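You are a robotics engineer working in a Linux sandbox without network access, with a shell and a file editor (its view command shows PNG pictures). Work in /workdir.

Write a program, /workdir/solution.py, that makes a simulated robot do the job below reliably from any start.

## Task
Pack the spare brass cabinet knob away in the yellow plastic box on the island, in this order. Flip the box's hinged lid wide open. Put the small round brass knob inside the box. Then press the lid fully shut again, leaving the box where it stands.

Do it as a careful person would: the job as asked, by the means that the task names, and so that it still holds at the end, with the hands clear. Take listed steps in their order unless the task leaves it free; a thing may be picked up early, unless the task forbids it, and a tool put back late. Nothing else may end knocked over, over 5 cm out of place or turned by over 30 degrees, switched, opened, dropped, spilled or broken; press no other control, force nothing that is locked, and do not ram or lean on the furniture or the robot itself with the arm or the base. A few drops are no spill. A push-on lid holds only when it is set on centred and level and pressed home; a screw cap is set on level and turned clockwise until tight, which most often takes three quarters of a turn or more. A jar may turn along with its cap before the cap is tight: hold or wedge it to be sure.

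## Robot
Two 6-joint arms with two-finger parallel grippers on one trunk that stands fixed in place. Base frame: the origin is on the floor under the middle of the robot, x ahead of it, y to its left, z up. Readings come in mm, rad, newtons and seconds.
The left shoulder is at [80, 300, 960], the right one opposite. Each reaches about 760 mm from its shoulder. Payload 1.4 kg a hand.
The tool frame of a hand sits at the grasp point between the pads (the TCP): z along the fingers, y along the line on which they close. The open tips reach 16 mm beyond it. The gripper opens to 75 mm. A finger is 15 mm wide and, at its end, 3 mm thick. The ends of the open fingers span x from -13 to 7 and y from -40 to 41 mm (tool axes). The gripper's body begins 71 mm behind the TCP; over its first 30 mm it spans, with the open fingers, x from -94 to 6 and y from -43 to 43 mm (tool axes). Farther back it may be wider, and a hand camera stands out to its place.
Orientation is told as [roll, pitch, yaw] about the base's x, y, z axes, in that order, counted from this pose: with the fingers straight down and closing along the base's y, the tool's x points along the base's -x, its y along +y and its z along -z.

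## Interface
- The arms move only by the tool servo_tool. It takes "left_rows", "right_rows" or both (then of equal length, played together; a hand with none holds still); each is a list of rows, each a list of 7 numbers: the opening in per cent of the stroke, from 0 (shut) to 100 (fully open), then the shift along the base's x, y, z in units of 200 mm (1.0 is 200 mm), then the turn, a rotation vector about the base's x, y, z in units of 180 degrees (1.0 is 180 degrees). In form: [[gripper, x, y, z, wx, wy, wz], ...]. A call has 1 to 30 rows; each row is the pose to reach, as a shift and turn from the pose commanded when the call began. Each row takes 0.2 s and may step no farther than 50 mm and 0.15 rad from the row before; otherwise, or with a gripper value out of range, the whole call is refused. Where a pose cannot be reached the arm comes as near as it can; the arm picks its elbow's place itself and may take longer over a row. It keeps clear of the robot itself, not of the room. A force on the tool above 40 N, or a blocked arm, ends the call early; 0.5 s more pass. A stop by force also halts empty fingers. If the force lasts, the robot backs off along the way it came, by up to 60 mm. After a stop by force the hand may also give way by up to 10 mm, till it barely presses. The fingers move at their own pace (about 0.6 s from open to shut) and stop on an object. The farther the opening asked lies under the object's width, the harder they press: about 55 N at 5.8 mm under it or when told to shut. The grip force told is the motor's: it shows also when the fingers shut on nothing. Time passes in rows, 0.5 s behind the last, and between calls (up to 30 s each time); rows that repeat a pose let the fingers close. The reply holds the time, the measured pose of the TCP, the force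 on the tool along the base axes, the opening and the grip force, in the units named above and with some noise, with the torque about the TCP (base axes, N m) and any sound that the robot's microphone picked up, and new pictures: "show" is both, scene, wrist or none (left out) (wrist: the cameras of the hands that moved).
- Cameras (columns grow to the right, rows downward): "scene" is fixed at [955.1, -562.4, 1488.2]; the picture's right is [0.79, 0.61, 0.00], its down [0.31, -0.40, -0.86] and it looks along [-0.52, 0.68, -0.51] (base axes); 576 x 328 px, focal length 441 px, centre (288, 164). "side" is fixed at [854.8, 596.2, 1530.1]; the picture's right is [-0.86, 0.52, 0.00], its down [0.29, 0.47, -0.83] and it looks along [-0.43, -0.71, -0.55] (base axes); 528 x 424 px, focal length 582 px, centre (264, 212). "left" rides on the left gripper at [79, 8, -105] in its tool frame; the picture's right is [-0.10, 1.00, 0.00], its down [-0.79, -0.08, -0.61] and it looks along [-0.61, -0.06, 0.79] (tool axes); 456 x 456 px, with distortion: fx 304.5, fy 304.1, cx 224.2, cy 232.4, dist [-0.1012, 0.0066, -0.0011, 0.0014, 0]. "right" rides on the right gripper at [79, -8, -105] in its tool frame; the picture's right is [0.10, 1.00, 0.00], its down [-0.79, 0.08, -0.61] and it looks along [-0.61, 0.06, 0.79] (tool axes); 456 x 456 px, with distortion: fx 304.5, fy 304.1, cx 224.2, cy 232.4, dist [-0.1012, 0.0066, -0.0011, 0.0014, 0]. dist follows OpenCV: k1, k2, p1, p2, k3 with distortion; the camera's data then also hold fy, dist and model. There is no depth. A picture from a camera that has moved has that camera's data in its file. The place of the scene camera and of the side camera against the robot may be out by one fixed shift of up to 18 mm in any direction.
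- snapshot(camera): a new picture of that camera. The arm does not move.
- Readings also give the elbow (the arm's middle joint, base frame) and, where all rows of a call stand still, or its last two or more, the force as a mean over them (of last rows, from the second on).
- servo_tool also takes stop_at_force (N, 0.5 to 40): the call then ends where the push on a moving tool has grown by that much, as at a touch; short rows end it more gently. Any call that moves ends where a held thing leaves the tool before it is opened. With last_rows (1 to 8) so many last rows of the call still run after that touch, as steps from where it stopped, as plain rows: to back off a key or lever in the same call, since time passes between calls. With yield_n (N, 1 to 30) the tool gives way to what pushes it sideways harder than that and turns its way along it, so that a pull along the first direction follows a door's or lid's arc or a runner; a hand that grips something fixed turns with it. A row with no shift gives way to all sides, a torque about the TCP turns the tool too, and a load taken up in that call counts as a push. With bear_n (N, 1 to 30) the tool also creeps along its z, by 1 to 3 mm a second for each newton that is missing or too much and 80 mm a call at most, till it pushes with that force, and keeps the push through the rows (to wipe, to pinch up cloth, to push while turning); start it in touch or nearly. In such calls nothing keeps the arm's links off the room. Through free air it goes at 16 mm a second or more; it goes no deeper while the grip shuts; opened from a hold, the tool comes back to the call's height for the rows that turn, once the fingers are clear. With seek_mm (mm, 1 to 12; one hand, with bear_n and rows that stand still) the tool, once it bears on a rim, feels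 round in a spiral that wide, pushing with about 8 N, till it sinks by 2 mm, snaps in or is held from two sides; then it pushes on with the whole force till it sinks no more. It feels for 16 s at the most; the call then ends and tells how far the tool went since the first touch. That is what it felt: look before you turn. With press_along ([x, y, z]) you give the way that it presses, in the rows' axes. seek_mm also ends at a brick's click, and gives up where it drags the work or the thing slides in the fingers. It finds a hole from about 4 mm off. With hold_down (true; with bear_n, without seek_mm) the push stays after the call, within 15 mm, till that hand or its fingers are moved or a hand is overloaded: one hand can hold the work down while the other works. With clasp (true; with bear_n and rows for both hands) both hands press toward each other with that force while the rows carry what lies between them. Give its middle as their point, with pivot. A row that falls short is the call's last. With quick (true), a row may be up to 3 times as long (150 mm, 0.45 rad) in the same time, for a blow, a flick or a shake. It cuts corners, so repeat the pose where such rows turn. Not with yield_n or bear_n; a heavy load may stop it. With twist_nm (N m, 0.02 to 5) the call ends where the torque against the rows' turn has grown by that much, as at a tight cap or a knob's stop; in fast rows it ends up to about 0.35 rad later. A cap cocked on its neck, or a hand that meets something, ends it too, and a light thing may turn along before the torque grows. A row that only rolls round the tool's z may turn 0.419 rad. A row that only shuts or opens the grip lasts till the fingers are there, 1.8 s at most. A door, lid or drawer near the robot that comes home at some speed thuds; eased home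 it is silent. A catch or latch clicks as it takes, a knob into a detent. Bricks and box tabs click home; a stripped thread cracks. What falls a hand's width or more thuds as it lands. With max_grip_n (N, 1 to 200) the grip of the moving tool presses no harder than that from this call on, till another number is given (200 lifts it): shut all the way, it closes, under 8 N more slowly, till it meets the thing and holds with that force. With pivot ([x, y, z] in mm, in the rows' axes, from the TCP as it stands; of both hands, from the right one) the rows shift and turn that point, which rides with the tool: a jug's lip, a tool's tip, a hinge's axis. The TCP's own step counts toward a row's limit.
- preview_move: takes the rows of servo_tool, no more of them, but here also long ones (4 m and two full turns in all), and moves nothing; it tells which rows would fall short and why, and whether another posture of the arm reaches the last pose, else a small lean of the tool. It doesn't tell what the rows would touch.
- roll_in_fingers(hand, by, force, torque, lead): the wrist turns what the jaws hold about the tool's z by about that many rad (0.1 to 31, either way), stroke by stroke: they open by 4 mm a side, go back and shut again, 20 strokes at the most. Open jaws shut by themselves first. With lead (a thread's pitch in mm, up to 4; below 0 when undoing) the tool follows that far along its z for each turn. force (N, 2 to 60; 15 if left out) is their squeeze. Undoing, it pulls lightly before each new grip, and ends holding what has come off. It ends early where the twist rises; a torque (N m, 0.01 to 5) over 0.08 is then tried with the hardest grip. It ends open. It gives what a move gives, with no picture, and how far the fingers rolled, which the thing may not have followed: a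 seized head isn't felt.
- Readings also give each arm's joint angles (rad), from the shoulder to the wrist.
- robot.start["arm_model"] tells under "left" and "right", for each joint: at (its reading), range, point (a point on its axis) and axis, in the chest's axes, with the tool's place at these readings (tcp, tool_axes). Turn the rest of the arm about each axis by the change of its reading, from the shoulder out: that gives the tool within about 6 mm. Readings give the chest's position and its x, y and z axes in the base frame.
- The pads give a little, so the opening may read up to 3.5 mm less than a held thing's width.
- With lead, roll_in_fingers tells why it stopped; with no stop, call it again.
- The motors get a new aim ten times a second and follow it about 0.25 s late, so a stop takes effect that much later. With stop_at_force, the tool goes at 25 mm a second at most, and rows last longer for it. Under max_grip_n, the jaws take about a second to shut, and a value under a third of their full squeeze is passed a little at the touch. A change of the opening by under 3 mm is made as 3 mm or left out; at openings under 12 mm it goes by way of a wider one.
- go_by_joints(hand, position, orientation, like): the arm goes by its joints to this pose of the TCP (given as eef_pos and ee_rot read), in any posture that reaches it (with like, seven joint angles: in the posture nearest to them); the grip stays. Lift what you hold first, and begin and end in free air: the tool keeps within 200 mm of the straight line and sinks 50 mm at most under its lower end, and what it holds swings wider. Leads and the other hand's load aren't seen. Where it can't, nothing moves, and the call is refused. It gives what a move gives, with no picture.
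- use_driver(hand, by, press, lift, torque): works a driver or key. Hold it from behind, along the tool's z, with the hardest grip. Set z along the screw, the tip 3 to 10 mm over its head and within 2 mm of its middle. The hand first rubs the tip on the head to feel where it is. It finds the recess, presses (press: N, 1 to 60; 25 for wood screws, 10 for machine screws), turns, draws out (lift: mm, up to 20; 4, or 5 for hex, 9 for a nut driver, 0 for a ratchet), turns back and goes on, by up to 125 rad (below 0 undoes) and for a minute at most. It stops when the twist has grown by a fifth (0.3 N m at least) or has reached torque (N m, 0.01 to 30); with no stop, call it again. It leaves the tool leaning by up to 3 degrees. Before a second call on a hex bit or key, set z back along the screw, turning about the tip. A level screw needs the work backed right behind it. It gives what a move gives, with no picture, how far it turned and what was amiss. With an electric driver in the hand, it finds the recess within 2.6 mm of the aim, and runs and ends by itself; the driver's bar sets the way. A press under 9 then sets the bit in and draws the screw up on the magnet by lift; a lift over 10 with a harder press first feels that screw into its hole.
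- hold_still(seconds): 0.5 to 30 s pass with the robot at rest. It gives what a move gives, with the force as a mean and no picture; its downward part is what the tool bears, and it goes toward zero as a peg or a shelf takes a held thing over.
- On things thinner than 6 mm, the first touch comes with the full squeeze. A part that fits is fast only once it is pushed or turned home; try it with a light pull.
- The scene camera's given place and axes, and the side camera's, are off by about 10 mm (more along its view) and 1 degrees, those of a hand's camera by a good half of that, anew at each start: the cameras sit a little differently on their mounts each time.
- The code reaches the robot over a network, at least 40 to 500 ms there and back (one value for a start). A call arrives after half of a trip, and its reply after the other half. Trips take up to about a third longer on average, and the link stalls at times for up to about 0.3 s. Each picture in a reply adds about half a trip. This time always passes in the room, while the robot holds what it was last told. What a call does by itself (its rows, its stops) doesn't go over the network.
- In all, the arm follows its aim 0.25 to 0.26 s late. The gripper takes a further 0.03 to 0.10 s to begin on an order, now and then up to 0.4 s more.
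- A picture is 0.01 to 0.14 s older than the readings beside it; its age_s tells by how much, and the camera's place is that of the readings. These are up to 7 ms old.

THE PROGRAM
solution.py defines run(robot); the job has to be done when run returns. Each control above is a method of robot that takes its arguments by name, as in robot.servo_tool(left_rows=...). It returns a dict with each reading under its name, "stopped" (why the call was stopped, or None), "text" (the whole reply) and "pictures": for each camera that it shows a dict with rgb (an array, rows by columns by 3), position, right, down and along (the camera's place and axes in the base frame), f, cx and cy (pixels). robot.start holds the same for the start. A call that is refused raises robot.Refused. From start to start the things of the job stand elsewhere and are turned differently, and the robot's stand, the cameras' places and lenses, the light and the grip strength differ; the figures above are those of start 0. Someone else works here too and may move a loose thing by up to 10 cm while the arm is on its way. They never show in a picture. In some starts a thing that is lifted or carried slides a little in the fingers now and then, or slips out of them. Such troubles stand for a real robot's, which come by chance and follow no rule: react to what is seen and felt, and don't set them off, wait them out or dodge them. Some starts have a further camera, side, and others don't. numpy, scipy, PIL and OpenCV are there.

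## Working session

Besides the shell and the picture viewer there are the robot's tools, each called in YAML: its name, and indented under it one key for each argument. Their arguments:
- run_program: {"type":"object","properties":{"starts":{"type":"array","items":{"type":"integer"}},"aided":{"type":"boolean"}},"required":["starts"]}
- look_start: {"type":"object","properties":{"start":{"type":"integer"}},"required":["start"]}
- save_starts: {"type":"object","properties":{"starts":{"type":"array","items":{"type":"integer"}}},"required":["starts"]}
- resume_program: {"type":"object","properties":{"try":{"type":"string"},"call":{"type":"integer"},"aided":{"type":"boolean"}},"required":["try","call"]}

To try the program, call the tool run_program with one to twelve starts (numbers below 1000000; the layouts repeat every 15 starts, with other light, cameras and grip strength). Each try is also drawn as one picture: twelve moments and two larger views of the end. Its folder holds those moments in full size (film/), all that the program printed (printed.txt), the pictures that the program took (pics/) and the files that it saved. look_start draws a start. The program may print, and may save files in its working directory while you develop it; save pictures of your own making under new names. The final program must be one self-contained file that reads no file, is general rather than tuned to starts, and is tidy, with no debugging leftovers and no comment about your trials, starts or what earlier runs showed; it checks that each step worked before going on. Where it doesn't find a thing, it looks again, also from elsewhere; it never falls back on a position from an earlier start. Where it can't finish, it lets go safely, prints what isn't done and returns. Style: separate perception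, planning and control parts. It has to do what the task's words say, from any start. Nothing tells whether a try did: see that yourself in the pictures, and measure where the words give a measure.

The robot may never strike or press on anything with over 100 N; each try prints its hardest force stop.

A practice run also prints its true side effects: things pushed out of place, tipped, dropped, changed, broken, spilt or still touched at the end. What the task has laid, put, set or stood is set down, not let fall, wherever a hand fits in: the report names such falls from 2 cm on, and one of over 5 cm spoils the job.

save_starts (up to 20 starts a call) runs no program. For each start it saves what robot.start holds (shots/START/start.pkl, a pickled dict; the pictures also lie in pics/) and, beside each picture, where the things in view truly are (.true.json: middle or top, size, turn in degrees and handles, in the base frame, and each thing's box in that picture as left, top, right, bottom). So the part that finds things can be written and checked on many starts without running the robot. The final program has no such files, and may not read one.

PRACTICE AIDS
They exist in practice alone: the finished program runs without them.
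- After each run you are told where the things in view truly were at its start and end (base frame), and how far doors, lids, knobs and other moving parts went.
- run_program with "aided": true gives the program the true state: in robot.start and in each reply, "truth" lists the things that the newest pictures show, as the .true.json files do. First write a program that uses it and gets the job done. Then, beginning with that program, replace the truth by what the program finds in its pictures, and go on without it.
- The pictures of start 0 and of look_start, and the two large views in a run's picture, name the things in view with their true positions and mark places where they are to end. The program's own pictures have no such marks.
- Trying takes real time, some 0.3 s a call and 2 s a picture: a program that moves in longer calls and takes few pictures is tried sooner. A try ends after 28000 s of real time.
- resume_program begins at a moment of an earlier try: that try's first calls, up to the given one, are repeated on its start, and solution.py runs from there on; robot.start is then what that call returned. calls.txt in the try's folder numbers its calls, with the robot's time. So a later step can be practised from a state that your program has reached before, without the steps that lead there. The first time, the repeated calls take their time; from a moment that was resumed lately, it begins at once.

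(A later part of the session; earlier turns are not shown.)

```bash
cd /workdir && cat src/c_kin.py src/d_plan.py
```

```text
JOINTS = [0, 1, 3, 4, 5, 6]
DOWN = np.diag([-1.0, 1.0, -1.0])
FRICTION = np.array([5, 11, 11, 8, 8, 4]) * 1e-3  # rad by which a joint trails its aim
STIFFNESS = np.array([80, 80, 80, 10, 10, 10.0])  # N m / rad


def aim(heading, tilt, roll=0.0):
    """Tool axes that lean by tilt from straight down toward heading, rolled about the fingers (degrees)."""
    heading, tilt, roll = (np.radians(a)[..., None] for a in np.broadcast_arrays(heading, tilt, roll))
    return turn(heading * [0, 0, 1]) @ turn(tilt * [0, -1, 0]) @ DOWN @ turn(roll * [0, 0, 1])


def angle_about(axis, a, b):
    """The turn about an axis that takes direction a to b."""
    dot = lambda u, v: (u * v).sum(-1)
    return np.arctan2(dot(np.cross(a, b), axis), dot(a, b) - dot(a, axis) * dot(b, axis))


class Arm:
    """Kinematics of one arm: a turning base, three parallel joints and a two-joint wrist. All work on stacks too."""

    def __init__(self, start, name):
        model, chest = start["arm_model"][name], np.array(start["chest position"])
        self.side = 1 if name == "left" else -1
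        self.home, self.limits = np.array(model["at"])[JOINTS], np.array(model["range"])[JOINTS]
        self.points, self.axes = np.array(model["point"])[JOINTS] + chest, unit(np.array(model["axis"])[JOINTS])
        self.tool = Pose(Rot.from_matrix(np.array(model["tool_axes"]).T).as_matrix(), model["tcp"] + chest)
        self.points[4] += self.axes[4] * ((self.points[5] - self.points[4]) @ self.axes[4])
        self.straight = self.home[2] - angle_about(self.axes[1], *np.diff(self.points[1:4], axis=0))
        self.limits[2, 0], self.limits[3, 1], self.wrist_loss = self.straight + 0.25, self.limits[3, 1] - 0.03, 0.0

    def chain(self, q):
        """The tool's pose, and a point on each joint's axis and its direction."""
        turns = turn((q - self.home)[..., None] * self.axes)
        link, points, axes = Pose(np.eye(3) + 0 * turns[..., 0, :, :], 0 * q[..., :3]), [], []
        for k in range(6):
            points.append(link @ self.points[k])
            axes.append(link.R @ self.axes[k])
            link = holding(link.R @ turns[..., k, :, :], self.points[k], points[-1])
        return link @ self.tool, np.stack(points, -2), np.stack(axes, -2)

    def forward(self, q):
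        return self.chain(q)[0]

    def solve(self, goal):
        """Joint angles of a pose, elbow up. They lie outside the joints' ranges where it is out of reach."""
        (base, shoulder, elbow, pitch, wrist, _), (up, side, _, _, bend, roll) = self.points, self.axes
        hand = goal @ self.tool.inv()
        q1 = angle_about(up, wrist - base, hand @ wrist - base)
        hand = hand.turned(-q1[..., None] * up, base)
        fingers = hand.R @ roll
        q5 = (np.arcsin(np.clip(fingers @ side, -1, 1)) - np.arcsin(roll @ side)) * np.sign(np.cross(bend, roll) @ side)
        bent = turn(q5[..., None] * bend)
        nod = angle_about(side, bent @ roll, fingers)
        nodded = turn(nod[..., None] * side)
        q6 = angle_about(fingers, nodded @ bend, hand.R @ bend)
        reach, upper, fore = hand @ wrist + nodded @ (pitch - wrist) - shoulder, elbow - shoulder, pitch - elbow
        cosine = (norm(reach) ** 2 - upper @ upper - fore @ fore) / (2 * norm(upper) * norm(fore))
        q3 = np.arccos(np.clip(cosine, -1, 1)) - angle_about(side, upper, fore)
        q2 = angle_about(side, upper + turn(q3[..., None] * side) @ fore, reach)
        q = self.home + np.stack([q1, q2, q3, nod - q2 - q3, q5, q6], -1)
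        return (q + np.pi) % (2 * np.pi) - np.pi

    def highest(self, q):
        """The upper ends of the ranges. The wrist meets its stop sooner as the elbow straightens."""
        return self.limits[:, 1] - np.eye(6)[3] * (self.wrist_loss + 0.07 / np.maximum(q[..., 2:3] - self.straight, 0.2))

    def room(self, q):
        """How far the joint nearest to the end of its range is from it; below zero out of reach."""
        return np.minimum(q - self.limits[:, 0], self.highest(q) - q).min(-1)

    def within(self, q, margin=0.01):
        return np.clip(q, self.limits[:, 0] + margin, self.limits[:, 1] - margin)

    def well_within(self, q):
        return self.within(np.minimum(q, self.highest(q)))

    def spare(self, q):
        """How much farther the arm could stretch."""
        return norm(np.diff(self.points[1:4], axis=0)).sum() * (1 - np.cos((q[..., 2] - self.straight) / 2))

    def give(self, q, force, point, torque=np.zeros(3)):
        """How far the joints must be sent beyond q for a tool point to push with this force and torque (N mm)."""
        pose, points, axes = self.chain(q)
        levers = np.cross(axes, (apply(pose.R, point) + pose.p)[..., None, :] - points)
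        return (apply(levers, force) + apply(axes, torque)) / 1000 / STIFFNESS


FINGER = np.array([(16, -6.5, 3), (0, -22, 6), (-14, -36, 9), (-35, -60, 17), (-52, -94, 25)])  # z, back edge, thickness
LIP_END, LIP_OUT, LIP_UNDER = 35.0, 74.3, 46.5
OPEN, TOP = 75.0, 75.0
BOARDS = 22.0  # flat things lying about are no higher than this


def finger_points(width, depths):
    """Points on the edges of both fingers at these distances from their tips, in the tool frame."""
    z = 16.0 - np.asarray(depths)
    back, thick = (np.interp(-z, -FINGER[:, 0], FINGER[:, k]) for k in (1, 2))
    return np.array([(x, s * (width / 2 + y), z[k]) for k in range(len(z))
                     for x in (6.5, back[k]) for y in (0, thick[k]) for s in (1, -1)])


def palm_balls(side):
    """The hand behind its fingers, as balls in the tool frame: centres and radii."""
    balls = [(x, y, z, 12) for x in np.linspace(-82, -6, 4) for y in (-31, 0, 31) for z in (-74,)]
    balls += [(x, y, -62, 0) for x in (-94, -44, 6) for y in (-43, 43)]
    balls += [(-44, 0, z, 32) for z in (-105, -135, -165)]
    balls += [(77, 8 * side, -115, 19)] + [(x, 8 * side, -120, 7) for x in (10, 30, 50)]
    balls = np.array(balls, float)
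    return balls[:, :3], balls[:, 3]


def arm_balls(arm, q, width):
    """Forearm, hand and fingers as balls in the base frame."""
    pose, joints, _ = arm.chain(q)
    palm, radii = palm_balls(arm.side)
    fingers = finger_points(width, [0, 25, 50, 68])
    share = np.linspace(0, 1, 7)[:, None]
    fore = joints[..., 2:3, :] * (1 - share) + joints[..., 3:4, :] * share
    centres = np.concatenate([pose @ np.vstack([fingers, palm]), fore, joints[..., 4:5, :]], -2)
    return centres, np.r_[np.zeros(len(fingers)), radii, np.full(8, 40.0)]


def arm_cover(arm, q, width):
    """Balls that together cover the hand and the forearm."""
    P, r = arm_balls(arm, q, width)
    fingers = finger_points(width, np.arange(0, 69, 8)).reshape(-1, 2, 4, 3)
    blades = np.linspace(fingers[:, 0], fingers[:, 1], 6).reshape(-1, 3)
    return np.vstack([P, arm.forward(q) @ blades]), np.r_[r, np.zeros(len(blades))] + 9


def gap_between(a, b):
    """Least distance between two sets of balls; the first may be a stack."""
    (P, r), (Q, s) = a, b
    squares = (P * P).sum(-1)[..., None] + (Q * Q).sum(-1) - 2 * P @ Q.T
    return (np.sqrt(np.maximum(squares, 0)) - r[:, None] - s).min((-1, -2))


def outside_wall(P):
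    """Level distance of points (box frame) from the box's outline at the seam."""
    d = np.abs(P[..., :2]) - [HALF_DEPTH - CORNER, HALF_LENGTH - CORNER]
    return norm(np.maximum(d, 0)) + np.minimum(d.max(-1), 0) - CORNER


def box_distance(P, angle=0.0):
    """Distance of points (box frame) from the box with its lid at an angle; a wide open box is hollow."""
    distances = []
    for Q, low, high in ((P, 0, SEAM_Z), (lid_pose(angle).inv() @ P, SEAM_Z, TOP)):
        out = outside_wall(Q) + 0.115 * np.abs(np.clip(Q[..., 2], low, high) - SEAM_Z)
        if angle > 1 and low == 0:
            out = np.abs(out + 1.5) - 1.5
        up = np.maximum(low - Q[..., 2], Q[..., 2] - high)
        distances.append(np.hypot(np.maximum(out, 0), np.maximum(up, 0)) + np.minimum(np.maximum(out, up), 0))
    return np.minimum(*distances)


def grid(*axes):
    return [a.ravel() for a in np.meshgrid(*axes)]


def about(axis, degrees):
    return turn(np.radians(degrees)[..., None] * np.asarray(axis, float))


def least_room(arm, box, *poses):
    return np.min([arm.room(arm.solve(box @ pose)) for pose in poses], 0)


class Pry:
    """A corner of the lower fingertip stands on the base's rim beside the lip; a twist raises its face under the lip."""
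    LEVER, TILT, YAW = 6.5, 57.0, 13.0
    DIPS = np.array([-34.0, -22, -12, -3, 4, 9, 13, 17, 21])

    def __init__(self, side):
        self.side, self.dips, self.tilts, self.yaws = side, self.DIPS, self.TILT + 0 * self.DIPS, self.YAW + 0 * self.DIPS
        self.corner = np.array([6.5, side * OPEN / 2, 16])
        self.seat = np.array([HALF_DEPTH - 1, side * (LIP_END + self.LEVER), SEAM_Z + 0.4])

    def axes(self, dip, tilt, yaw):
        return about([self.side, 0, 0], dip) @ aim(180 + self.side * yaw, tilt, -90 * self.side)

    def pose(self, offset=(0, 0, 0), dip=None):
        """The tool in the box frame, its fingertip sloping down toward the lip by dip degrees; at first by the most."""
        dip = self.dips[-1] if dip is None else dip
        R = self.axes(dip, np.interp(dip, self.dips, self.tilts), np.interp(dip, self.dips, self.yaws))
        return holding(R, self.corner, self.seat + offset)


class Backstop:
    """The jaws straddle the box's back edge: one fingertip stands behind the wall, the other presses on the top."""
    AWAY = np.array([-12.0, 0, 16])

    def __init__(self, pose, opening, wall, top, skew, note=""):
        self.pose, self.opening, self.wall, self.top, self.skew, self.note = pose, opening, wall, top, skew, note

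    def load(self, push, press):
        """Force and torque about the lower fingertip, in the box frame."""
        down = np.array([0, 0, -press])
        return down + [push, push * self.skew, 0], np.cross(apply(self.pose.R, self.top - self.wall), down)


def plan_pry(arm, box, side):
    """A rating and the pry of an arm at one end of the lip. At each dip the fingers lie as well as they can reach."""
    pry, (palm, radii) = Pry(side), palm_balls(arm.side)
    tilts, yaws = grid(np.arange(45.0, 76, 1.5), np.arange(5.5, 30, 1.5))
    poses = holding(pry.axes(pry.dips[:, None], tilts, yaws), pry.corner, pry.seat)
    room = least_room(arm, box, poses, poses.shifted([12, 0, 4])) - np.interp(pry.dips, [-12, 4], [0.03, 0.06])[:, None]
    fits = (room > 0) & (((poses @ palm)[..., 2] - radii).min(-1) > BOARDS + 6)
    cost = np.where(fits, (tilts - pry.TILT) ** 2 + (yaws - pry.YAW) ** 2 * np.where(yaws < pry.YAW, 3, 1), np.inf)
    n = np.cumprod(fits.any(1)).sum()
    if n < 5:
        return -np.inf, None
    pry.dips, pry.tilts, pry.yaws = pry.dips[:n], tilts[cost.argmin(1)][:n], yaws[cost.argmin(1)][:n]
    return 0.7 - np.minimum(np.sqrt(cost.min(1)), 30) @ [0.01, 0.03, 0.06, 0.03, 0.01, 0.005, 0.005, 0.004, 0.003], pry


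def straddles(R, opening):
    """Lays jaws with these axes on the box's back edge. Gives the poses of those that fit, and both touching points."""
    each, fingers = np.arange(len(R)), finger_points(opening, np.arange(0, 49, 4)).reshape(-1, 2, 3)
    upper, lower = (np.moveaxis(fingers[:, (sign * R[:, 2, 1] < 0).astype(int)], 0, 1) for sign in (1, -1))
    U, L = (F @ np.swapaxes(R, 1, 2) for F in (upper, lower))
    on_top = U[..., 2].argmin(1)
    rise = TOP - U[each, on_top, 2]
    z = L[..., 2] + rise[:, None]
    heights, insets = np.array(BASE_PROFILE + LID_PROFILE).T
    depth = np.where(z < TOP, L[..., 0] + HALF_DEPTH - np.interp(z, heights, insets), -999)
    on_wall = depth.argmax(1)
    poses = Pose(R, np.c_[-depth[each, on_wall], -L[each, on_wall, 1], rise])
    wall, top = lower[each, on_wall], upper[each, on_top]
    x, height = (apply(R, top) + poses.p)[:, 0], z[each, on_wall]
    fit = (x > -52) & (x < -36) & (height < 58) & (z.min(1) > BOARDS + 10)
    return poses[fit], wall[fit], top[fit]


def plan_backstop(arm, box, pry, prying_arm):
    """The best way for an arm to hold the box from behind against the pry: a rating and the backstop."""
    q = prying_arm.solve(box @ pry.pose(dip=-5))
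    other = [arm_balls(prying_arm, a, OPEN) for a in (q, q + prying_arm.give(q, box.R @ [-18, 0, -4], pry.corner))]
    toward = np.degrees(np.arctan2(*(box.p - arm.points[0])[1::-1]))
    R = box.R.T @ aim(*grid(toward + np.arange(-90, 91, 6), np.arange(35, 81, 5), np.arange(-180, 180, 10)))
    R = R[(np.abs(R[:, 2, 1]) > 0.3) & (R[:, 2, 1] * R[:, 0, 1] > 0) & (R[:, 0, 2] > -0.2)]
    palm, radii = palm_balls(arm.side)
    best = -np.inf, None
    for opening in (28.0, 36.0, 44.0, 54.0):
        laid = straddles(R, opening)
        for skew in (0, -0.08, 0.08, -0.16, 0.16):
            poses, wall, top = laid
            poses = poses.shifted([0, pry.seat[1] - 3 * pry.side - 2 * HALF_DEPTH * skew, 0])
            body, q = poses @ palm, arm.solve(box @ poses)
            room = np.minimum(arm.room(q), arm.room(arm.solve(box @ poses.shifted(Backstop.AWAY))))
            W, T = (apply(poses.R, point) + poses.p for point in (wall, top))
            keep = ((room > 0.05) & (np.abs(T[:, 1]) < 75) & ((body[..., 2] - radii).min(1) > BOARDS + 15)
                    & ((box_distance(body) - radii).min(1) > 7))
            if not keep.any():
                continue
            poses, wall, top, q, room, W, T = (a[keep] for a in (poses, wall, top, q, room, W, T))
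            force, torque = Backstop(poses, opening, wall, top, skew).load(15, 10)
            sent = q + arm.give(q, box.R @ force, wall, torque @ box.R.T)
            lead, room = norm(arm.forward(sent).p - (box @ poses).p), np.minimum(room, arm.room(sent) + 0.03)
            closing = (10 * (T[:, 0] - HINGE[0]) + 15 * np.maximum(W[:, 2] - HINGE[2], 0)) / (LIP_OUT - HINGE[0])
            gap = np.minimum(*(gap_between(arm_balls(arm, mine, opening), theirs) for mine, theirs in zip((q, sent), other)))
            rating = (5 * np.minimum(room, 0.15) + 10 * np.minimum(room - 0.04, 0) - 0.004 * lead - 0.15 * closing - 4 * abs(skew)
                      - 0.015 * np.maximum(40 - gap, 0) - 0.02 * np.maximum(35 - arm.spare(q), 0))
            k = rating.argmax()
            note = f'room {room[k]:.2f} spare {arm.spare(q[k]):.0f} lead {lead[k]:.0f} gap {gap[k]:.0f} w {opening} skew {skew} cl {closing[k]:.1f} W {W[k]} T {T[k]} z {poses.R[k][:, 2]}'
            best = max(best, (rating[k], Backstop(poses[k], opening, wall[k], top[k], skew, note)), key=lambda pair: pair[0])
            if rating[k] > 0.1:
                break
    return best


def plan_unlatching(arms, box):
    """Ways to unlatch the lid, best first: the name of the prying arm, its pry and the other arm's backstop."""
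    ways = []
    for name, other in (("left", "right"), ("right", "left")):
        for side in (1, -1):
            arm = arms[name]
            rating, pry = plan_pry(arm, box, side)
            if pry:
                more, backstop = plan_backstop(arms[other], box, pry, arm)
                if backstop:
                    ways.append((rating + more, name, pry, backstop))
    return sorted(ways, key=lambda way: -way[0])


class Way:
    """Places (box frame) that a point of the tool passes while the tool keeps its axes."""

    def __init__(self, R, point, places, rating, note=""):
        self.poses, self.point, self.places, self.rating = [holding(R, point, place) for place in places], point, places, rating
        self.note = note


def all_axes(arm, box, place, headings, tilts, rolls):
    """Tool axes in the box frame, with headings counted from the arm's own direction to a place."""
    toward = np.degrees(np.arctan2(*(box @ np.asarray(place, float) - arm.points[0])[1::-1]))
    return box.R.T @ aim(*grid(toward + np.asarray(headings), tilts, rolls))


def plan_way(arm, box, R, points, places, opening, angles, liking=0.0, fingers=3.0, ground=BOARDS, load=None):
    """Picks from a stack of tool axes those with which the arm passes all places best.

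    The lid stands at one of angles at each place. The fingers behind their tips keep the distance fingers from the box,
    and the hand keeps above the height ground. load is a force that the arm has to give at the last place.
    """
    points, places = np.broadcast_to(points, (len(R), 3)), np.broadcast_to(places, (len(R),) + np.shape(places)[-2:])
    q = arm.solve(box @ holding(R[:, None], points[:, None], places))
    room = arm.room(q).min(1)
    rating = liking + 5 * np.minimum(room, 0.2) - 0.02 * np.maximum(35 - arm.spare(q).min(1), 0)
    if load is not None:
        sent = q[:, -1] + arm.give(q[:, -1], box.R @ load, points)
        rating += 10 * np.minimum(arm.room(sent), 0) - 0.005 * norm(arm.forward(sent).p - arm.forward(q[:, -1]).p)
    best = np.argsort(-np.where(room > 0.03, rating, -np.inf))[:min((room > 0.03).sum(), 1500)]
    if not len(best):
        return None
    blades, clear, low = finger_points(opening, np.arange(12, 69, 7)), np.inf, np.inf
    for k, angle in enumerate(angles):
        P, r = arm_balls(arm, q[best, k], opening)
        P, r, F = box.inv() @ P[:, 32:], r[32:], box.inv() @ arm.forward(q[best, k]) @ blades
        clear = np.minimum(clear, np.minimum((box_distance(P, angle) - r).min(1), box_distance(F, angle).min(1) + 8 - fingers))
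        low = np.minimum(low, (P[..., 2] - r).min(1) - ground)
    rating = rating[best] + 0.04 * np.minimum(clear, 20) + 0.02 * np.minimum(low, 20) - 99 * ((clear < 8) | (low < 0))
    k, i = rating.argmax(), best[rating.argmax()]
    note = f'r {rating[k]:.2f} room {room[i]:.2f} spare {arm.spare(q[i]).min():.0f} clear {clear[k]:.0f} low {low[k]:.0f} tilt {np.degrees(np.arccos(-R[i][2, 2])):.0f} z {R[i][:, 2]} y {R[i][:, 1]} at {places[i][-1]}'
    return Way(R[i], points[i], places[i], rating[k], note) if rating[k] > -50 else None


def around_hinge(degrees, radius):
    return HINGE + radius * np.array([np.cos(np.radians(degrees)), 0, np.sin(np.radians(degrees))])


def best_of(ways):
    return max(filter(None, ways), key=lambda way: way.rating, default=None)


def plan_opening(arm, box):
    """The lower fingertip comes up under the lip, slips under the rim and pushes the lid over its dead point."""
    yaw, tilt, side = grid(np.arange(-40, 41, 5), np.arange(56, 77, 2), [1, -1])
    points = np.c_[-6.5 * side * np.clip(-yaw / 10, -1, 1), side * OPEN / 2, np.full(len(yaw), 16)]
    arc = [(12, 125), (20, 123), (30, 122), (45, 119), (60, 116), (78, 114), (95, 113), (113, 113)]
    places = [(92, 0, 43), (72, 0, 42), (67, 0, 46), (60, 0, 50), (55, 0, 56)] + [around_hinge(*a) for a in arc]
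    liking = -0.015 * np.abs(yaw) - 0.01 * (tilt - 66) ** 2
    return plan_way(arm, box, aim(180 + yaw, tilt, -90 * side), points, places, OPEN, [AJAR], liking)


def plan_closing(arm, box):
    """The shut fingers reach behind the open lid and draw it forward until it tips."""
    R = all_axes(arm, box, [-120, 0, 0], np.arange(-90, 91, 12), np.arange(20, 101, 10), np.arange(-180, 180, 30))
    angles, ways = np.radians([105, 105, 105, 92, 78, 64, 52]), []
    for gap in (8, 18, 30):
        for x, y in ((25, 0), (15, -60), (15, 60), (35, -72), (35, 72)):
            places = np.array([lid_pose(a) @ np.array([x, y, TOP + gap]) for a in angles])
            places[:2] += 10 * lid_pose(WIDE).R[:, 2]
            places = places - R[:, None, :, 2] * np.r_[45, np.zeros(6)][:, None]
            ways.append(plan_way(arm, box, R, [0, 0, 16], places, 0, angles, -0.02 * gap - 0.002 * abs(y), fingers=0))
        if best_of(ways) and best_of(ways).rating > 1:
            break
    return best_of(ways)


def plan_pressing(arm, box):
    """The shut fingers press on the lid's top, near its front."""
    R = all_axes(arm, box, [40, 0, 0], np.arange(-40, 41, 10), np.arange(0, 61, 5), np.arange(-90, 91, 30))
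    corners = finger_points(0, [0])
    points = corners[(R[:, 2] @ corners.T).argmin(1)] * [1, 0, 1]
    return plan_way(arm, box, R, points, [(40, 0, TOP + 30), (40, 0, TOP)], 0, [AJAR, 0], load=[0, 0, -28])


KNOB_HOLD, KNOB_GAP = 14.0, 48.0  # the fingertips' height on the knob, and their opening around it
CARRY = 60.0  # the height of the knob's underside on its way
FLOOR_SPOTS = np.array(grid([-25, 0, 25], [-56, -28, 0, 28, 56], [FLOOR])).T


def knob_points(R):
    """Where the middle of the knob's underside lies in the tool frame when fingers with these axes hold its foot."""
    lowest = np.where(R[:, 2, :1] > 0, [-6.5, 0, 16], [6.5, 0, 16])
    along = R[:, 2] * [1, 0, 1]
    middle = unit(np.array([-0.38, 0, -0.92]))
    foot = np.array([0, 0, 16]) + middle * ((24.5 - KNOB_HOLD + ((lowest - [0, 0, 16]) * along).sum(1)) / (along @ middle))[:, None]
    return foot - 24.5 * R[:, 2]


def level_axes(arm, box, place):
    """Tool axes whose jaws close about level."""
    R = all_axes(arm, box, place, np.arange(-80, 81, 8), np.arange(2, 61, 3), np.arange(-90, 91, 8) + 2)
    return R[(np.abs(R[:, 2, 1]) < 0.17) & (R[:, 2, 0] < 0.2)]


def plan_picking(arm, box, knob, angle):
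    """The fingers come down on either side of the knob, which stands at this place of the box frame."""
    R = level_axes(arm, box, knob)
    places = knob + [0, 0, 1] * np.array([[CARRY], [30], [0]])
    liking = 1.0 * -R[:, 2, 2] - 4 * np.abs(R[:, 2, 1])
    return plan_way(arm, box, R, knob_points(R), places, KNOB_GAP, [angle] * 3, liking, fingers=5, ground=4)


def plan_placing(arm, box, picking, spots=FLOOR_SPOTS, angle=WIDE):
    """The knob, held as it was picked, goes down onto the best of these spots of the box frame."""
    R, ways = level_axes(arm, box, spots.mean(0)), []
    lean = np.arccos(np.clip(R[:, 2] @ picking.poses[0].R[2], -1, 1))
    R, lean = R[lean < 0.8], lean[lean < 0.8]
    for spot in spots:
        places = np.array([[*spot[:2], z] for z in (CARRY, 30, spot[2])]) + np.maximum(16 * np.sin(lean) - 4, 0)[:, None, None] * [0, 0, 1]
        liking = -1.2 * lean - 4 * np.abs(R[:, 2, 1]) - 0.004 * norm((spot - spots.mean(0)) * [2, 1, 0])
        ways.append(plan_way(arm, box, R, picking.point, places, 35, [angle] * 3, liking, fingers=6, ground=7))
    return best_of(ways)


def plan_packing(arms, box, knob):
    """Which arm best takes the knob from a place into the open box: a rating, its name, and its two ways."""
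    plans = [(-np.inf, None, None, None)]
    for name, arm in arms.items():
        picking = plan_picking(arm, box, knob, WIDE)
        placing = picking and plan_placing(arm, box, picking)
        if placing:
            plans.append((min(picking.rating - 1, placing.rating), name, picking, placing))
    return max(plans, key=lambda plan: plan[0])


def plan_relay(arms, box, knob, angle, edge):
    """Like plan_packing, but the ways lead to a spot on the island from where the knob is easier to pack."""
    xs = min(edge + 70, box.p[0]) + np.array([0, 45, 90])
    spots = box.inv() @ np.array(grid(xs, box.p[1] + np.array([-260, -200, -150, 150, 200]), [box.p[2]])).T
    spots = spots[box_distance(spots[:, None] + [0, 0, 1] * np.array([[20], [110], [170]]), WIDE).min(1) > 55]
    plans = [(-np.inf, None, None, None)]
    for name, arm in arms.items():
        picking = plan_picking(arm, box, knob, angle)
        for spot in spots if picking else []:
            placing = plan_placing(arm, box, picking, spot[None], angle)
            if placing and placing.rating > plans[-1][0]:
                rating = min(placing.rating, plan_packing(arms, box, spot)[0]) - 0.001 * norm(spot - knob)
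                plans = sorted(plans + [(rating, name, picking, placing)], key=lambda plan: plan[0])
    return plans[-1]


def clearance(arm, q, width, box, angle, other):
    """How far an arm keeps from the table with what lies on it, the box and the other arm."""
    P, r = arm_balls(arm, q, width)
    table = (P[..., 2] - r).min(-1) - box.p[2] - BOARDS
    return np.minimum(np.minimum(table, (box_distance(box.inv() @ P, angle) - r).min(-1)), gap_between((P, r), other) - 20)


def plan_route(arm, first, last, width, box, angle, other, edge=None):
    """Joint angles to pass between two postures, so that the arm keeps clear. A load also keeps low and beyond x = edge."""
    def raised(q, lift, back, nod):
        pose = arm.forward(q)
        inward = unit((arm.points[0] - pose.p) * [1, 1, 0])
        pose = pose.turned(nod * np.cross([0, 0, 1], inward), pose.p).shifted(back * inward + [0, 0, lift])
        return [arm.well_within(arm.solve(pose))]

    def rate(route):
        path = np.vstack([np.linspace(a, b, 12) for a, b in zip(route, route[1:])])
        clear, tips = clearance(arm, path, width, box, angle, other), arm.forward(path) @ np.array([0, 0, 16.0])
        travel = np.r_[0, np.cumsum(norm(np.diff(tips, axis=0)))]
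        wanted = np.minimum(np.minimum(clear[0] + 0.2 * travel, clear[-1] + 0.2 * (travel[-1] - travel)), 40)
        rating = min((clear - wanted).min() + 3, 0) - 0.004 * travel[-1] - 0.3 * len(route)
        if edge is not None:
            rating -= 0.2 * max(min(edge, tips[0, 0], tips[-1, 0]) - tips[:, 0].min(), 0) + 0.03 * tips[:, 2].max()
        return rating

    lifts = [(50, 0, 0), (10, 80, 0), (100, 0, 0), (100, 80, 0), (170, 0, 0), (170, 70, 0), (170, 160, 0)]
    if edge is not None:
        lifts = [(20, 0, 0)] + lifts[:6] + [(lift, back, nod) for lift in (100, 165) for back in (-50, 0) for nod in (0.45, 0.8)]
    starts, ends = ([[]] + [raised(q, *lift) for lift in lifts] for q in (first, last))
    return max(([first] + a + b + [last] for a in starts for b in ends), key=rate)[1:]


def plan_view(arm, work, width, box, angle, other, target, steep=0.45):
    """A posture, as like a working pose as can be, from which the hand's camera sees a point of the box frame.

    If the point belongs to the box, as much of the box as can be is in view too.
    """
    q, camera = arm.solve(work), mount(arm.side)
    change = np.stack(grid([0], [0], [0], [-0.3, 0, 0.3, 0.6, 0.9], [-0.4, 0, 0.4], [-0.8, -0.4, 0, 0.4, 0.8]), -1)
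    spots = np.stack(grid([-0.3, 0, 0.3], [-0.45, -0.3, -0.15], [1]), -1)
    spots = np.vstack([unit(spots) * d for d in (210, 250, 300, 350)])
    R = np.repeat(arm.forward(q + change).R, len(spots), 0)
    poses = holding(R, np.tile(camera @ spots, (len(change), 1)), box @ target)
    views = arm.solve(poses)
    keep = arm.room(views) > 0.05
    views, cameras = views[keep], poses[keep] @ camera
    if not len(views):
        return None
    X = cameras.inv() @ box @ np.vstack([BASE[::5], lid_pose(angle) @ LID[::8]])
    shown = ((np.abs(X[..., :2]).max(-1) < 0.7 * X[..., 2]) * np.where(X[..., 1] < 0, 1, 0.6)).mean(1)
    eye = unit(cameras.p - box @ target)
    rating = (0.15 * np.minimum(clearance(arm, views, width, box, angle, other), 35) - norm(views - q)
              + 4 * shown * (outside_wall(np.array(target)) < 0) - 0.003 * norm(cameras.p - box @ target)
              - 3 * np.maximum(steep - eye[:, 2], 0) - 3 * np.maximum(eye[:, 2] - steep - 0.4, 0))
    return views[rating.argmax()]


def plan_lookout(arm, heading):
    """A high posture from which a hand's camera overlooks the island in this direction (degrees)."""
    return arm.solve(Pose(aim(heading, 24), arm.points[0] * [1, 1, 0] + about([0, 0, 1], np.array(heading)) @ [250, 0, 1100]))
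```

```bash
cd /workdir && cat src/e_ctl.py; sed -n 1,280p src/f_job.py
```

```text
class Stopped(Exception):
    """The robot ended a move early."""


def between(a, b, step, angle):
    """Poses on the straight way from a to b, without a."""
    w = rotvec(b.R @ a.R.T)
    n = int(max(1, np.ceil(norm(b.p - a.p) / step), np.ceil(norm(w) / angle)))
    return [Pose(turn(w * k / n) @ a.R, a.p + (b.p - a.p) * k / n) for k in range(1, n + 1)]


class Hand:
    """One arm. Its soft joints are sent beyond their goal by what friction and the wanted push hold them back."""

    def __init__(self, robot, name):
        self.robot, self.name, self.arm = robot, name, Arm(robot.start, name)
        self.camera, self.opening, self.rows = mount(self.arm.side), 75.0, []
        self.point, self.box = np.zeros(3), Pose(p=(0, 0, -TABLE_Z))
        self.grasp, self.clicked, self.partner = None, False, None
        self.rest = self.arm.solve(Pose(aim(12 * self.arm.side, 15), [335, 355 * self.arm.side, 1030]))
        self.read(robot.start)
        self.restart(adrift=False)

    def read(self, reply):
        self.reply, self.q = reply, np.array(reply[self.name + "_joint angles"])[JOINTS]
        self.pose = Pose(Rot.from_euler("xyz", reply[self.name + "_ee_rot"]).as_matrix() @ DOWN, reply[self.name + "_eef_pos"])
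        self.width = reply[self.name + "_gripper_width"]
        self.grasp = self.grasp if self.width > 6 else None
        self.clicked |= "heard: click" in reply["text"]

    def restart(self, adrift):
        """Takes the arm's present place as its goal."""
        self.adrift = adrift
        self.command, self.goal, self.lead, self.load, self.rows = self.pose, self.q, np.zeros(6), np.zeros(6), []

    def realign(self):
        """After a stop the robot's command is known only roughly; a move by the joints in free air sets it anew."""
        pose = self.arm.forward(self.goal)
        self.read(self.robot.go_by_joints(hand=self.name, position=pose.p.tolist(), like=self.reply[self.name + "_joint angles"],
                                          orientation=Rot.from_matrix(pose.R @ DOWN).as_euler("xyz").tolist()))
        self.command, self.lead, self.adrift = pose, np.zeros(6), False
        if norm(self.pose.p - pose.p) > 25:
            self.restart(adrift=True)
            raise Stopped("the arm doesn't follow")

    def wrist_stopped(self):
        """Whether the wrist has met its stop short of its goal. If so, plans keep away from there from now on."""
        stopped = self.q[3] > 1.1 and self.goal[3] - self.q[3] > 0.04
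        self.arm.wrist_loss += stopped * max(self.arm.highest(self.q)[3] - self.q[3], 0.02)
        return stopped

    def step(self, q=None, load=None, opening=None):
        """Queues one row."""
        if q is not None and np.isfinite(q).all():
            q = self.arm.within(q)
            self.lead, self.goal = np.clip(self.lead + 6 * (q - self.goal), -FRICTION, FRICTION), q
        self.load = self.load if load is None else load
        self.opening = self.opening if opening is None else opening
        sent = self.goal + self.lead + self.arm.give(self.goal, self.load[:3], self.point, self.load[3:])
        pose = self.arm.forward(self.arm.within(sent, 0.005))
        self.rows += [(p, self.opening) for p in between(self.rows[-1][0] if self.rows else self.command, pose, 45, 0.14)]
        return self

    def wait(self, rows, opening=None):
        for _ in range(rows):
            self.step(opening=opening)
        return self

    def line(self, pose, step=15.0):
        for between_pose in between(self.arm.forward(self.goal), pose, step, step / 150):
            self.step(self.arm.solve(between_pose))
        return self

    def swing(self, q, pace=1.0):
        """Queues a straight line in the joints that eases in and out."""
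        first = self.goal
        n = int(max(norm(self.arm.forward(q).p - self.arm.forward(first).p) / 28, np.abs(q - first).max() / 0.085) / pace) + 2
        for k in range(1, n + 1):
            self.step(first + (q - first) * (1 - np.cos(np.pi * k / n)) / 2)
        return self

    def push(self, force, torque, rows):
        """Queues a steady change to this load, given in the box frame."""
        for load in np.linspace(self.load, np.r_[self.box.R @ force, self.box.R @ torque], rows + 1)[1:]:
            self.step(load=load)
        return self

    def relative(self, rows):
        """Queued rows as the robot takes them."""
        return [[float(np.clip(opening / 0.75, 0, 100)), *((pose.p - self.command.p) / 200).tolist(),
                 *(rotvec(pose.R @ self.command.R.T) / np.pi).tolist()] for pose, opening in rows]

    def play(self, **options):
        play((self, self.partner), **options)

    def settle(self, within=1.0, tries=3):
        """Trims the command in free air until the arm reads its goal."""
        for _ in range(tries):
            goal = self.arm.forward(self.goal)
            if norm(goal.p - self.pose.p) < within and norm(rotvec(goal.R @ self.pose.R.T)) < 0.012:
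                break
            if self.wrist_stopped():
                raise Stopped("the wrist is at its stop")
            miss, first = self.goal - self.q, self.lead
            held = self.lead + miss
            lead = np.where((np.abs(miss) > 0.0015) & (held * np.sign(miss) < 0.7 * FRICTION), 0.9 * FRICTION * np.sign(miss), held)
            for self.lead in np.linspace(first, np.clip(lead, -0.04, 0.04), 4)[1:]:
                self.step()
            self.play()

    def look(self):
        """A picture from this hand's camera, placed by the calibrated mount."""
        pic = Picture(self.robot.snapshot(camera=self.name)["pictures"][self.name])
        pic.place, pic.hidden = self.pose @ self.camera, gripper_mask(pic, self.camera, self.width)
        return pic


def play(hands, **options):
    """Runs the queued rows of both hands together. A call that a row ended by falling a little short is taken up again."""
    robot = hands[0].robot
    while any(hand.rows for hand in hands):
        moving = [hand for hand in hands if hand.rows]
        n = min(max(len(hand.rows) for hand in moving), 30)
        parts = {hand: (hand.rows + hand.rows[-1:] * n)[:n] for hand in moving}
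        try:
            reply = robot.servo_tool(**{hand.name + "_rows": hand.relative(part) for hand, part in parts.items()}, **options)
            for hand in hands:
                hand.read(reply)
            short = re.search(r"out of reach.*?row (\d+).*?short by ([\d.]+) mm", reply["text"])
            log_short(reply, n, moving)
            if reply["stopped"] or (short and float(short[2]) > 5):
                raise Stopped(reply["stopped"] or short[0])
        except (Stopped, robot.Refused):
            for hand in hands:
                hand.restart(adrift=True)
            raise
        played = int(short[1]) if short else n
        for hand, part in parts.items():
            hand.command, hand.rows, hand.adrift = part[played - 1][0], hand.rows[played:], hand.adrift or bool(short)


ATTEMPTS = 8


class Failed(Exception):
    """A step did not work."""


def need(value, trouble):
    if value is None:
        raise Failed(trouble)
    return value


class Job:
    """What is known of the box and the knob, and the steps of the job. Each hand keeps the box's pose as it sees it."""

    def __init__(self, robot):
        self.robot, self.attempt = robot, 0
        self.hands = {name: Hand(robot, name) for name in ("left", "right")}
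        self.hands["left"].partner, self.hands["right"].partner = self.hands["right"], self.hands["left"]
        self.arms = {name: hand.arm for name, hand in self.hands.items()}
        self.fixed = [name for name in ("scene", "side") if name in robot.start["pictures"]]
        self.troubles = Failed, Stopped, robot.Refused
        self.box, self.angle, self.sure_of_front, self.edge = None, 0.0, 0.0, None
        self.knob, self.inside, self.origin, self.no_knob_at = None, None, None, []
        self.packed, self.pressed = False, False

    # Moving

    def play(self):
        play(list(self.hands.values()))

    def obstacle(self, hand):
        return arm_balls(hand.partner.arm, hand.partner.goal, hand.partner.opening)

    def go(self, hand, q, opening=None):
        """Moves an arm through free air to a posture. A held knob goes slowly and stays over the island."""
        hand.opening = hand.opening if opening is None else opening
        q = hand.arm.well_within(need(q, "no posture gives the view"))
        if np.abs(q - hand.goal).max() > 1e-3:
            for via in plan_route(hand.arm, hand.goal, q, hand.opening, hand.box, self.angle, self.obstacle(hand),
                                  self.edge + 120 if hand.grasp else None):
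                hand.swing(via, 0.6 if hand.grasp else 1)
            self.play()
        if not hand.wrist_stopped() and (hand.adrift or norm(hand.pose.p - hand.arm.forward(hand.goal).p) > 35):
            log('REALIGN', hand.name, hand.adrift, hand.pose.p - hand.arm.forward(hand.goal).p)
            hand.realign()

    def reach(self, hand, pose, opening=None):
        """Moves an arm through free air to a pose in the box frame."""
        self.go(hand, hand.arm.solve(hand.box @ pose), opening)

    def move(self, hand, *poses, step=4.0, within=None):
        """Takes a hand straight through poses in the box frame."""
        for pose in poses:
            hand.line(hand.box @ pose, step)
        self.play()
        if within:
            hand.settle(within)

    def back_off(self, hand, by=40):
        """Takes the load off a hand and draws it back along its fingers, or straight up if they are down beside or in the box."""
        pose = hand.arm.forward(hand.goal)
        tips = hand.box.inv() @ pose @ [0, 0, 16]
        low = tips[2] < 55 and (self.angle > 1 or outside_wall(tips) > 35)
        hand.push((0, 0, 0), (0, 0, 0), 4 * hand.load.any())
        hand.line(pose.shifted([0, 0, 70] if low else [0, 0, 15] - by * pose.R[:, 2]), 7)
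        self.play()

    def rest(self, *hands):
        for hand in hands or self.hands.values():
            self.go(hand, hand.rest)

    def recover(self):
        """Gets both hands clear after a step has failed; a held knob goes back to where it was taken."""
        for hand in self.hands.values():
            for action in (self.put_back, self.put_down) if hand.grasp else ():
                with contextlib.suppress(*self.troubles):
                    action(hand)
        for action in (self.back_off, self.rest):
            for hand in self.hands.values():
                with contextlib.suppress(*self.troubles):
                    if np.abs(hand.goal - hand.rest).max() > 0.1:
                        action(hand)

    def choose(self, planner):
        """The hand for a way, and the way; the other hand gets its turn after failures."""
        ways = [(hand, planner(hand.arm, hand.box)) for hand in self.hands.values()]
        ways = sorted((pair for pair in ways if pair[1]), key=lambda pair: -pair[1].rating)
        hand, way = ways[self.attempt // 2 % len(need(ways or None, "no arm reaches the lid"))]
        log(planner.__name__, hand.name, way.note[:54])
        self.rest(hand.partner)
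        return hand, way

    # Looking

    def put_box(self, box):
        self.box = levelled(box)
        for hand in self.hands.values():
            hand.box = self.box

    def look(self, hand):
        pic, other = hand.look(), hand.partner
        P, r = arm_cover(other.arm, other.q, other.width)
        pic.hide(hand.box @ other.box.inv() @ P, r)
        return pic

    def overviews(self):
        """Pictures of the island: from the fixed cameras, and then, as long as more are wanted, from the hands."""
        self.rest()
        for name in self.fixed:
            pic = Picture(self.robot.snapshot(camera=name)["pictures"][name])
            for hand in self.hands.values():
                pic.hide(*arm_cover(hand.arm, hand.q, hand.width))
            yield pic
        for hand in list(self.hands.values())[::-1]:
            self.rest(hand.partner)
            for heading in (5, -25, -50):
                self.go(hand, plan_lookout(hand.arm, heading * hand.arm.side), OPEN)
                yield self.look(hand)

    def glance(self, place):
        """Has the nearer hand look toward a place from high up."""
        hand = self.hands["left" if place[1] > 0 else "right"]
        self.rest(hand.partner)
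        self.go(hand, plan_lookout(hand.arm, np.degrees(np.arctan2(*(place - hand.arm.points[0])[1::-1]))), OPEN)
        return self.look(hand)

    def weigh_front(self, pic, box):
        """Adds what a picture tells of which side is the front, and gives the box's pose the likelier way round."""
        before = self.sure_of_front * np.sign(self.box.R[:, 0] @ box.R[:, 0]) if self.box else -0.15 * box.R[0, 0]
        votes = 2.0 if self.angle > 1 else before + front_vote(pic, box)
        self.sure_of_front = min(abs(votes), 2.0)
        return box if votes >= 0 else box @ HALF_TURN

    def take_fit(self, fit):
        self.angle = WIDE if fit.angle > 1 else min(self.angle, AJAR)
        self.put_box(self.weigh_front(fit.pic, fit.pose))
        log_box('box', self.box, self.hands['left'], fit.support, fit.count, self.sure_of_front, self.angle)

    def anchored(self, pic):
        """Corrects a picture's place so that the box in it stands where it is known to be."""
        far = dict(tilt=0.015, reaches=(18, 10, 6, 4, 3)) if norm(pic.place.p - self.box.p) > FAR else {}
        fit = best_fit([fit_box(pic, self.box, self.angle, **far)])
        if fit and fit.support > 0.6:
            pic.place = self.box @ fit.pose.inv() @ pic.place
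        return pic

    def find_box(self):
        """Looks for the box anywhere on the island, and then once more from the nearer hand."""
        fits = []
        for pic in self.overviews():
            fits.append(locate_box(pic, self.box))
            if fits[-1] and fits[-1].support > 0.68:
                break
        self.take_fit(need(best_fit(fits), "the box is not to be seen"))
        closer = locate_box(self.glance(self.box.p), self.box)
        if closer and closer.support > 0.6:
            self.take_fit(closer)
        self.find_front()

    def take_pose(self, hand, pose):
        """Takes over the box's pose as a hand has seen it; the other hand learns of a large change."""
        hand.box = pose if pose.R[:, 0] @ hand.box.R[:, 0] > 0 else pose @ HALF_TURN
        if norm((hand.box.p - self.box.p)[:2]) > 20 and not hand.partner.load.any():
            self.box = hand.partner.box = levelled(hand.box)

    def see_box(self, hand, near=False):
        """Fits the box anew in a picture of this hand's camera."""
        pic = self.look(hand)
        fit = fit_box(pic, hand.box, self.angle, **(dict(tilt=0.02, yaw=0.04) if near else {}))
        if not near and not (fit and fit.support > 0.72):
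            fit = best_fit([fit, search_box(pic, self.angle)])
        log_fit(hand, fit)
        self.take_pose(hand, need(best_fit([fit]), "the box is not where it was").pose)
        return pic

    def view(self, hand, work, target, opening, steep=0.45):
        """Takes a hand's camera to where it sees a point of the box frame, in a posture near that of its work."""
        self.go(hand, plan_view(hand.arm, hand.box @ work, opening, hand.box, self.angle, self.obstacle(hand), target, steep), opening)

    def see_lid(self, hand, work, target):
        """Looks from the front whether the lid is shut, ajar or wide open."""
        self.view(hand, work, target, OPEN)
        pic = self.look(hand)
        fit = need(locate_box(pic, hand.box), "the box is not where it was")
        log_fit(hand, fit)
        self.take_pose(hand, fit.pose)
        gap = gap_width(pic, hand.box)
        log('lid', np.degrees(fit.angle), gap, H=hand)
        self.angle = WIDE if fit.angle > 1 else min(self.angle, AJAR) if gap is None else 0.0 if gap < SHUT_GAP else AJAR
        return fit

    def find_front(self):
        """Looks at the box's long sides from close by, until it is clear which of them has the catch."""
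        for box in (self.box, self.box @ HALF_TURN):
            for hand in sorted(self.hands.values(), key=lambda hand: norm(box @ [200, 0, 0] - hand.arm.points[0])):
                way = self.sure_of_front < 0.6 and plan_opening(hand.arm, box)
                if way:
                    self.rest(hand.partner)
                    self.view(hand, hand.box.inv() @ box @ way.poses[0], hand.box.inv() @ box @ [45, 0, 45], OPEN)
                    self.put_box(self.weigh_front(self.see_box(hand), hand.box))
                    log_box('front', self.box, hand, self.sure_of_front)

    def check_front(self, hand, pic):
        if self.weigh_front(pic, hand.box) is not hand.box:
            self.put_box(hand.box @ HALF_TURN)
            raise Failed("the catch is on the box's other side")

    def look_inside(self):
        """Looks steeply into the open box for the knob, with one hand after the other."""
        for hand in sorted(self.hands.values(), key=lambda hand: norm(self.box.p - hand.arm.points[0])):
            picking = plan_picking(hand.arm, self.box, np.zeros(3), WIDE)
            if picking:
                self.rest(hand.partner)
                self.view(hand, picking.poses[0], [0, 0, 10], OPEN, steep=0.8)
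                place = knob_in_box(self.see_box(hand), hand.box)
                if place is not None:
                    return place

    def find_knob(self):
        """Looks for the knob on the island and in the box, and tells whether it is found."""
        self.knob = self.inside = None
        for k, pic in enumerate(self.overviews()):
            self.knob = knob_on_island(self.anchored(pic), self.box, self.angle, ruled_out=self.no_knob_at)
            if self.knob is None and k == len(self.fixed) - 1 and self.angle > 1:
                self.inside = self.look_inside()
            if self.knob is not None or self.inside is not None:
                return True
        self.no_knob_at = []

    def see_knob(self, hand):
        """Places the knob anew from a picture of this hand's camera, and tells how far that is from where it was thought."""
        expected, self.knob = self.knob, knob_on_island(self.look(hand), hand.box, self.angle, self.knob)
        if self.knob is None:
            self.no_knob_at.append(expected)
            raise Failed("the knob is not where it was")
        return norm(self.knob - expected)

    def knob_place(self):
        """The knob's place in the box frame."""
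        return self.inside if self.knob is None else (self.box.inv() @ self.knob) * [1, 1, 0]

    # The steps

    def get_ready(self):
        """Raises both hands, and finds how their cameras sit and where the island begins."""
        for hand in self.hands.values():
            hand.line(hand.pose.shifted([-20, 0, 50]), 25).line(hand.arm.forward(hand.rest), 30)
        self.play()
        edges = []
        for hand in self.hands.values():
            pic = hand.look()
            hand.camera = find_mount([pic], hand.arm.side, hand.width)[0]
            pic.place, pic.hidden = hand.pose @ hand.camera, gripper_mask(pic, hand.camera, hand.width)
            edges.append(find_edge(pic))
        log('edges', edges)
        self.edge = max(filter(None, edges), default=np.inf)

    def hold_box(self, hand, backstop):
        """Sets the jaws on the box's back edge and presses the box onto the table."""
        self.reach(hand, backstop.pose.shifted(backstop.AWAY), backstop.opening)
        self.move(hand, backstop.pose.shifted([-5, 0, 6]), within=1.5)
        hand.point = backstop.wall
        hand.line(hand.box @ backstop.pose.shifted([1, 0, 4]), 2).line(hand.box @ backstop.pose.shifted([1.5, 0, -1]), 2)
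        hand.push(*backstop.load(1.5, 8), 5)
        self.play()
        log('pinned', hand.box.inv() @ hand.pose @ hand.point - backstop.pose @ hand.point, H=hand)

    def land_pry(self, hand, side, aside):
        """Sets the fingertip's corner against the lid just over the seam, checked by the hand's camera; gives the pry."""
        pry = need(plan_pry(hand.arm, hand.box, side)[1], "the arm doesn't reach the catch")
        self.reach(hand, pry.pose([18, 0, 8]))
        self.see_box(hand, near=True)
        pry = plan_pry(hand.arm, hand.box, side)[1] or pry
        self.move(hand, pry.pose([9, 0, 4]), within=2)
        self.see_box(hand, near=True)
        hand.point, wanted, trim = pry.corner, np.array([0, side * aside, 2]), np.zeros(3)
```

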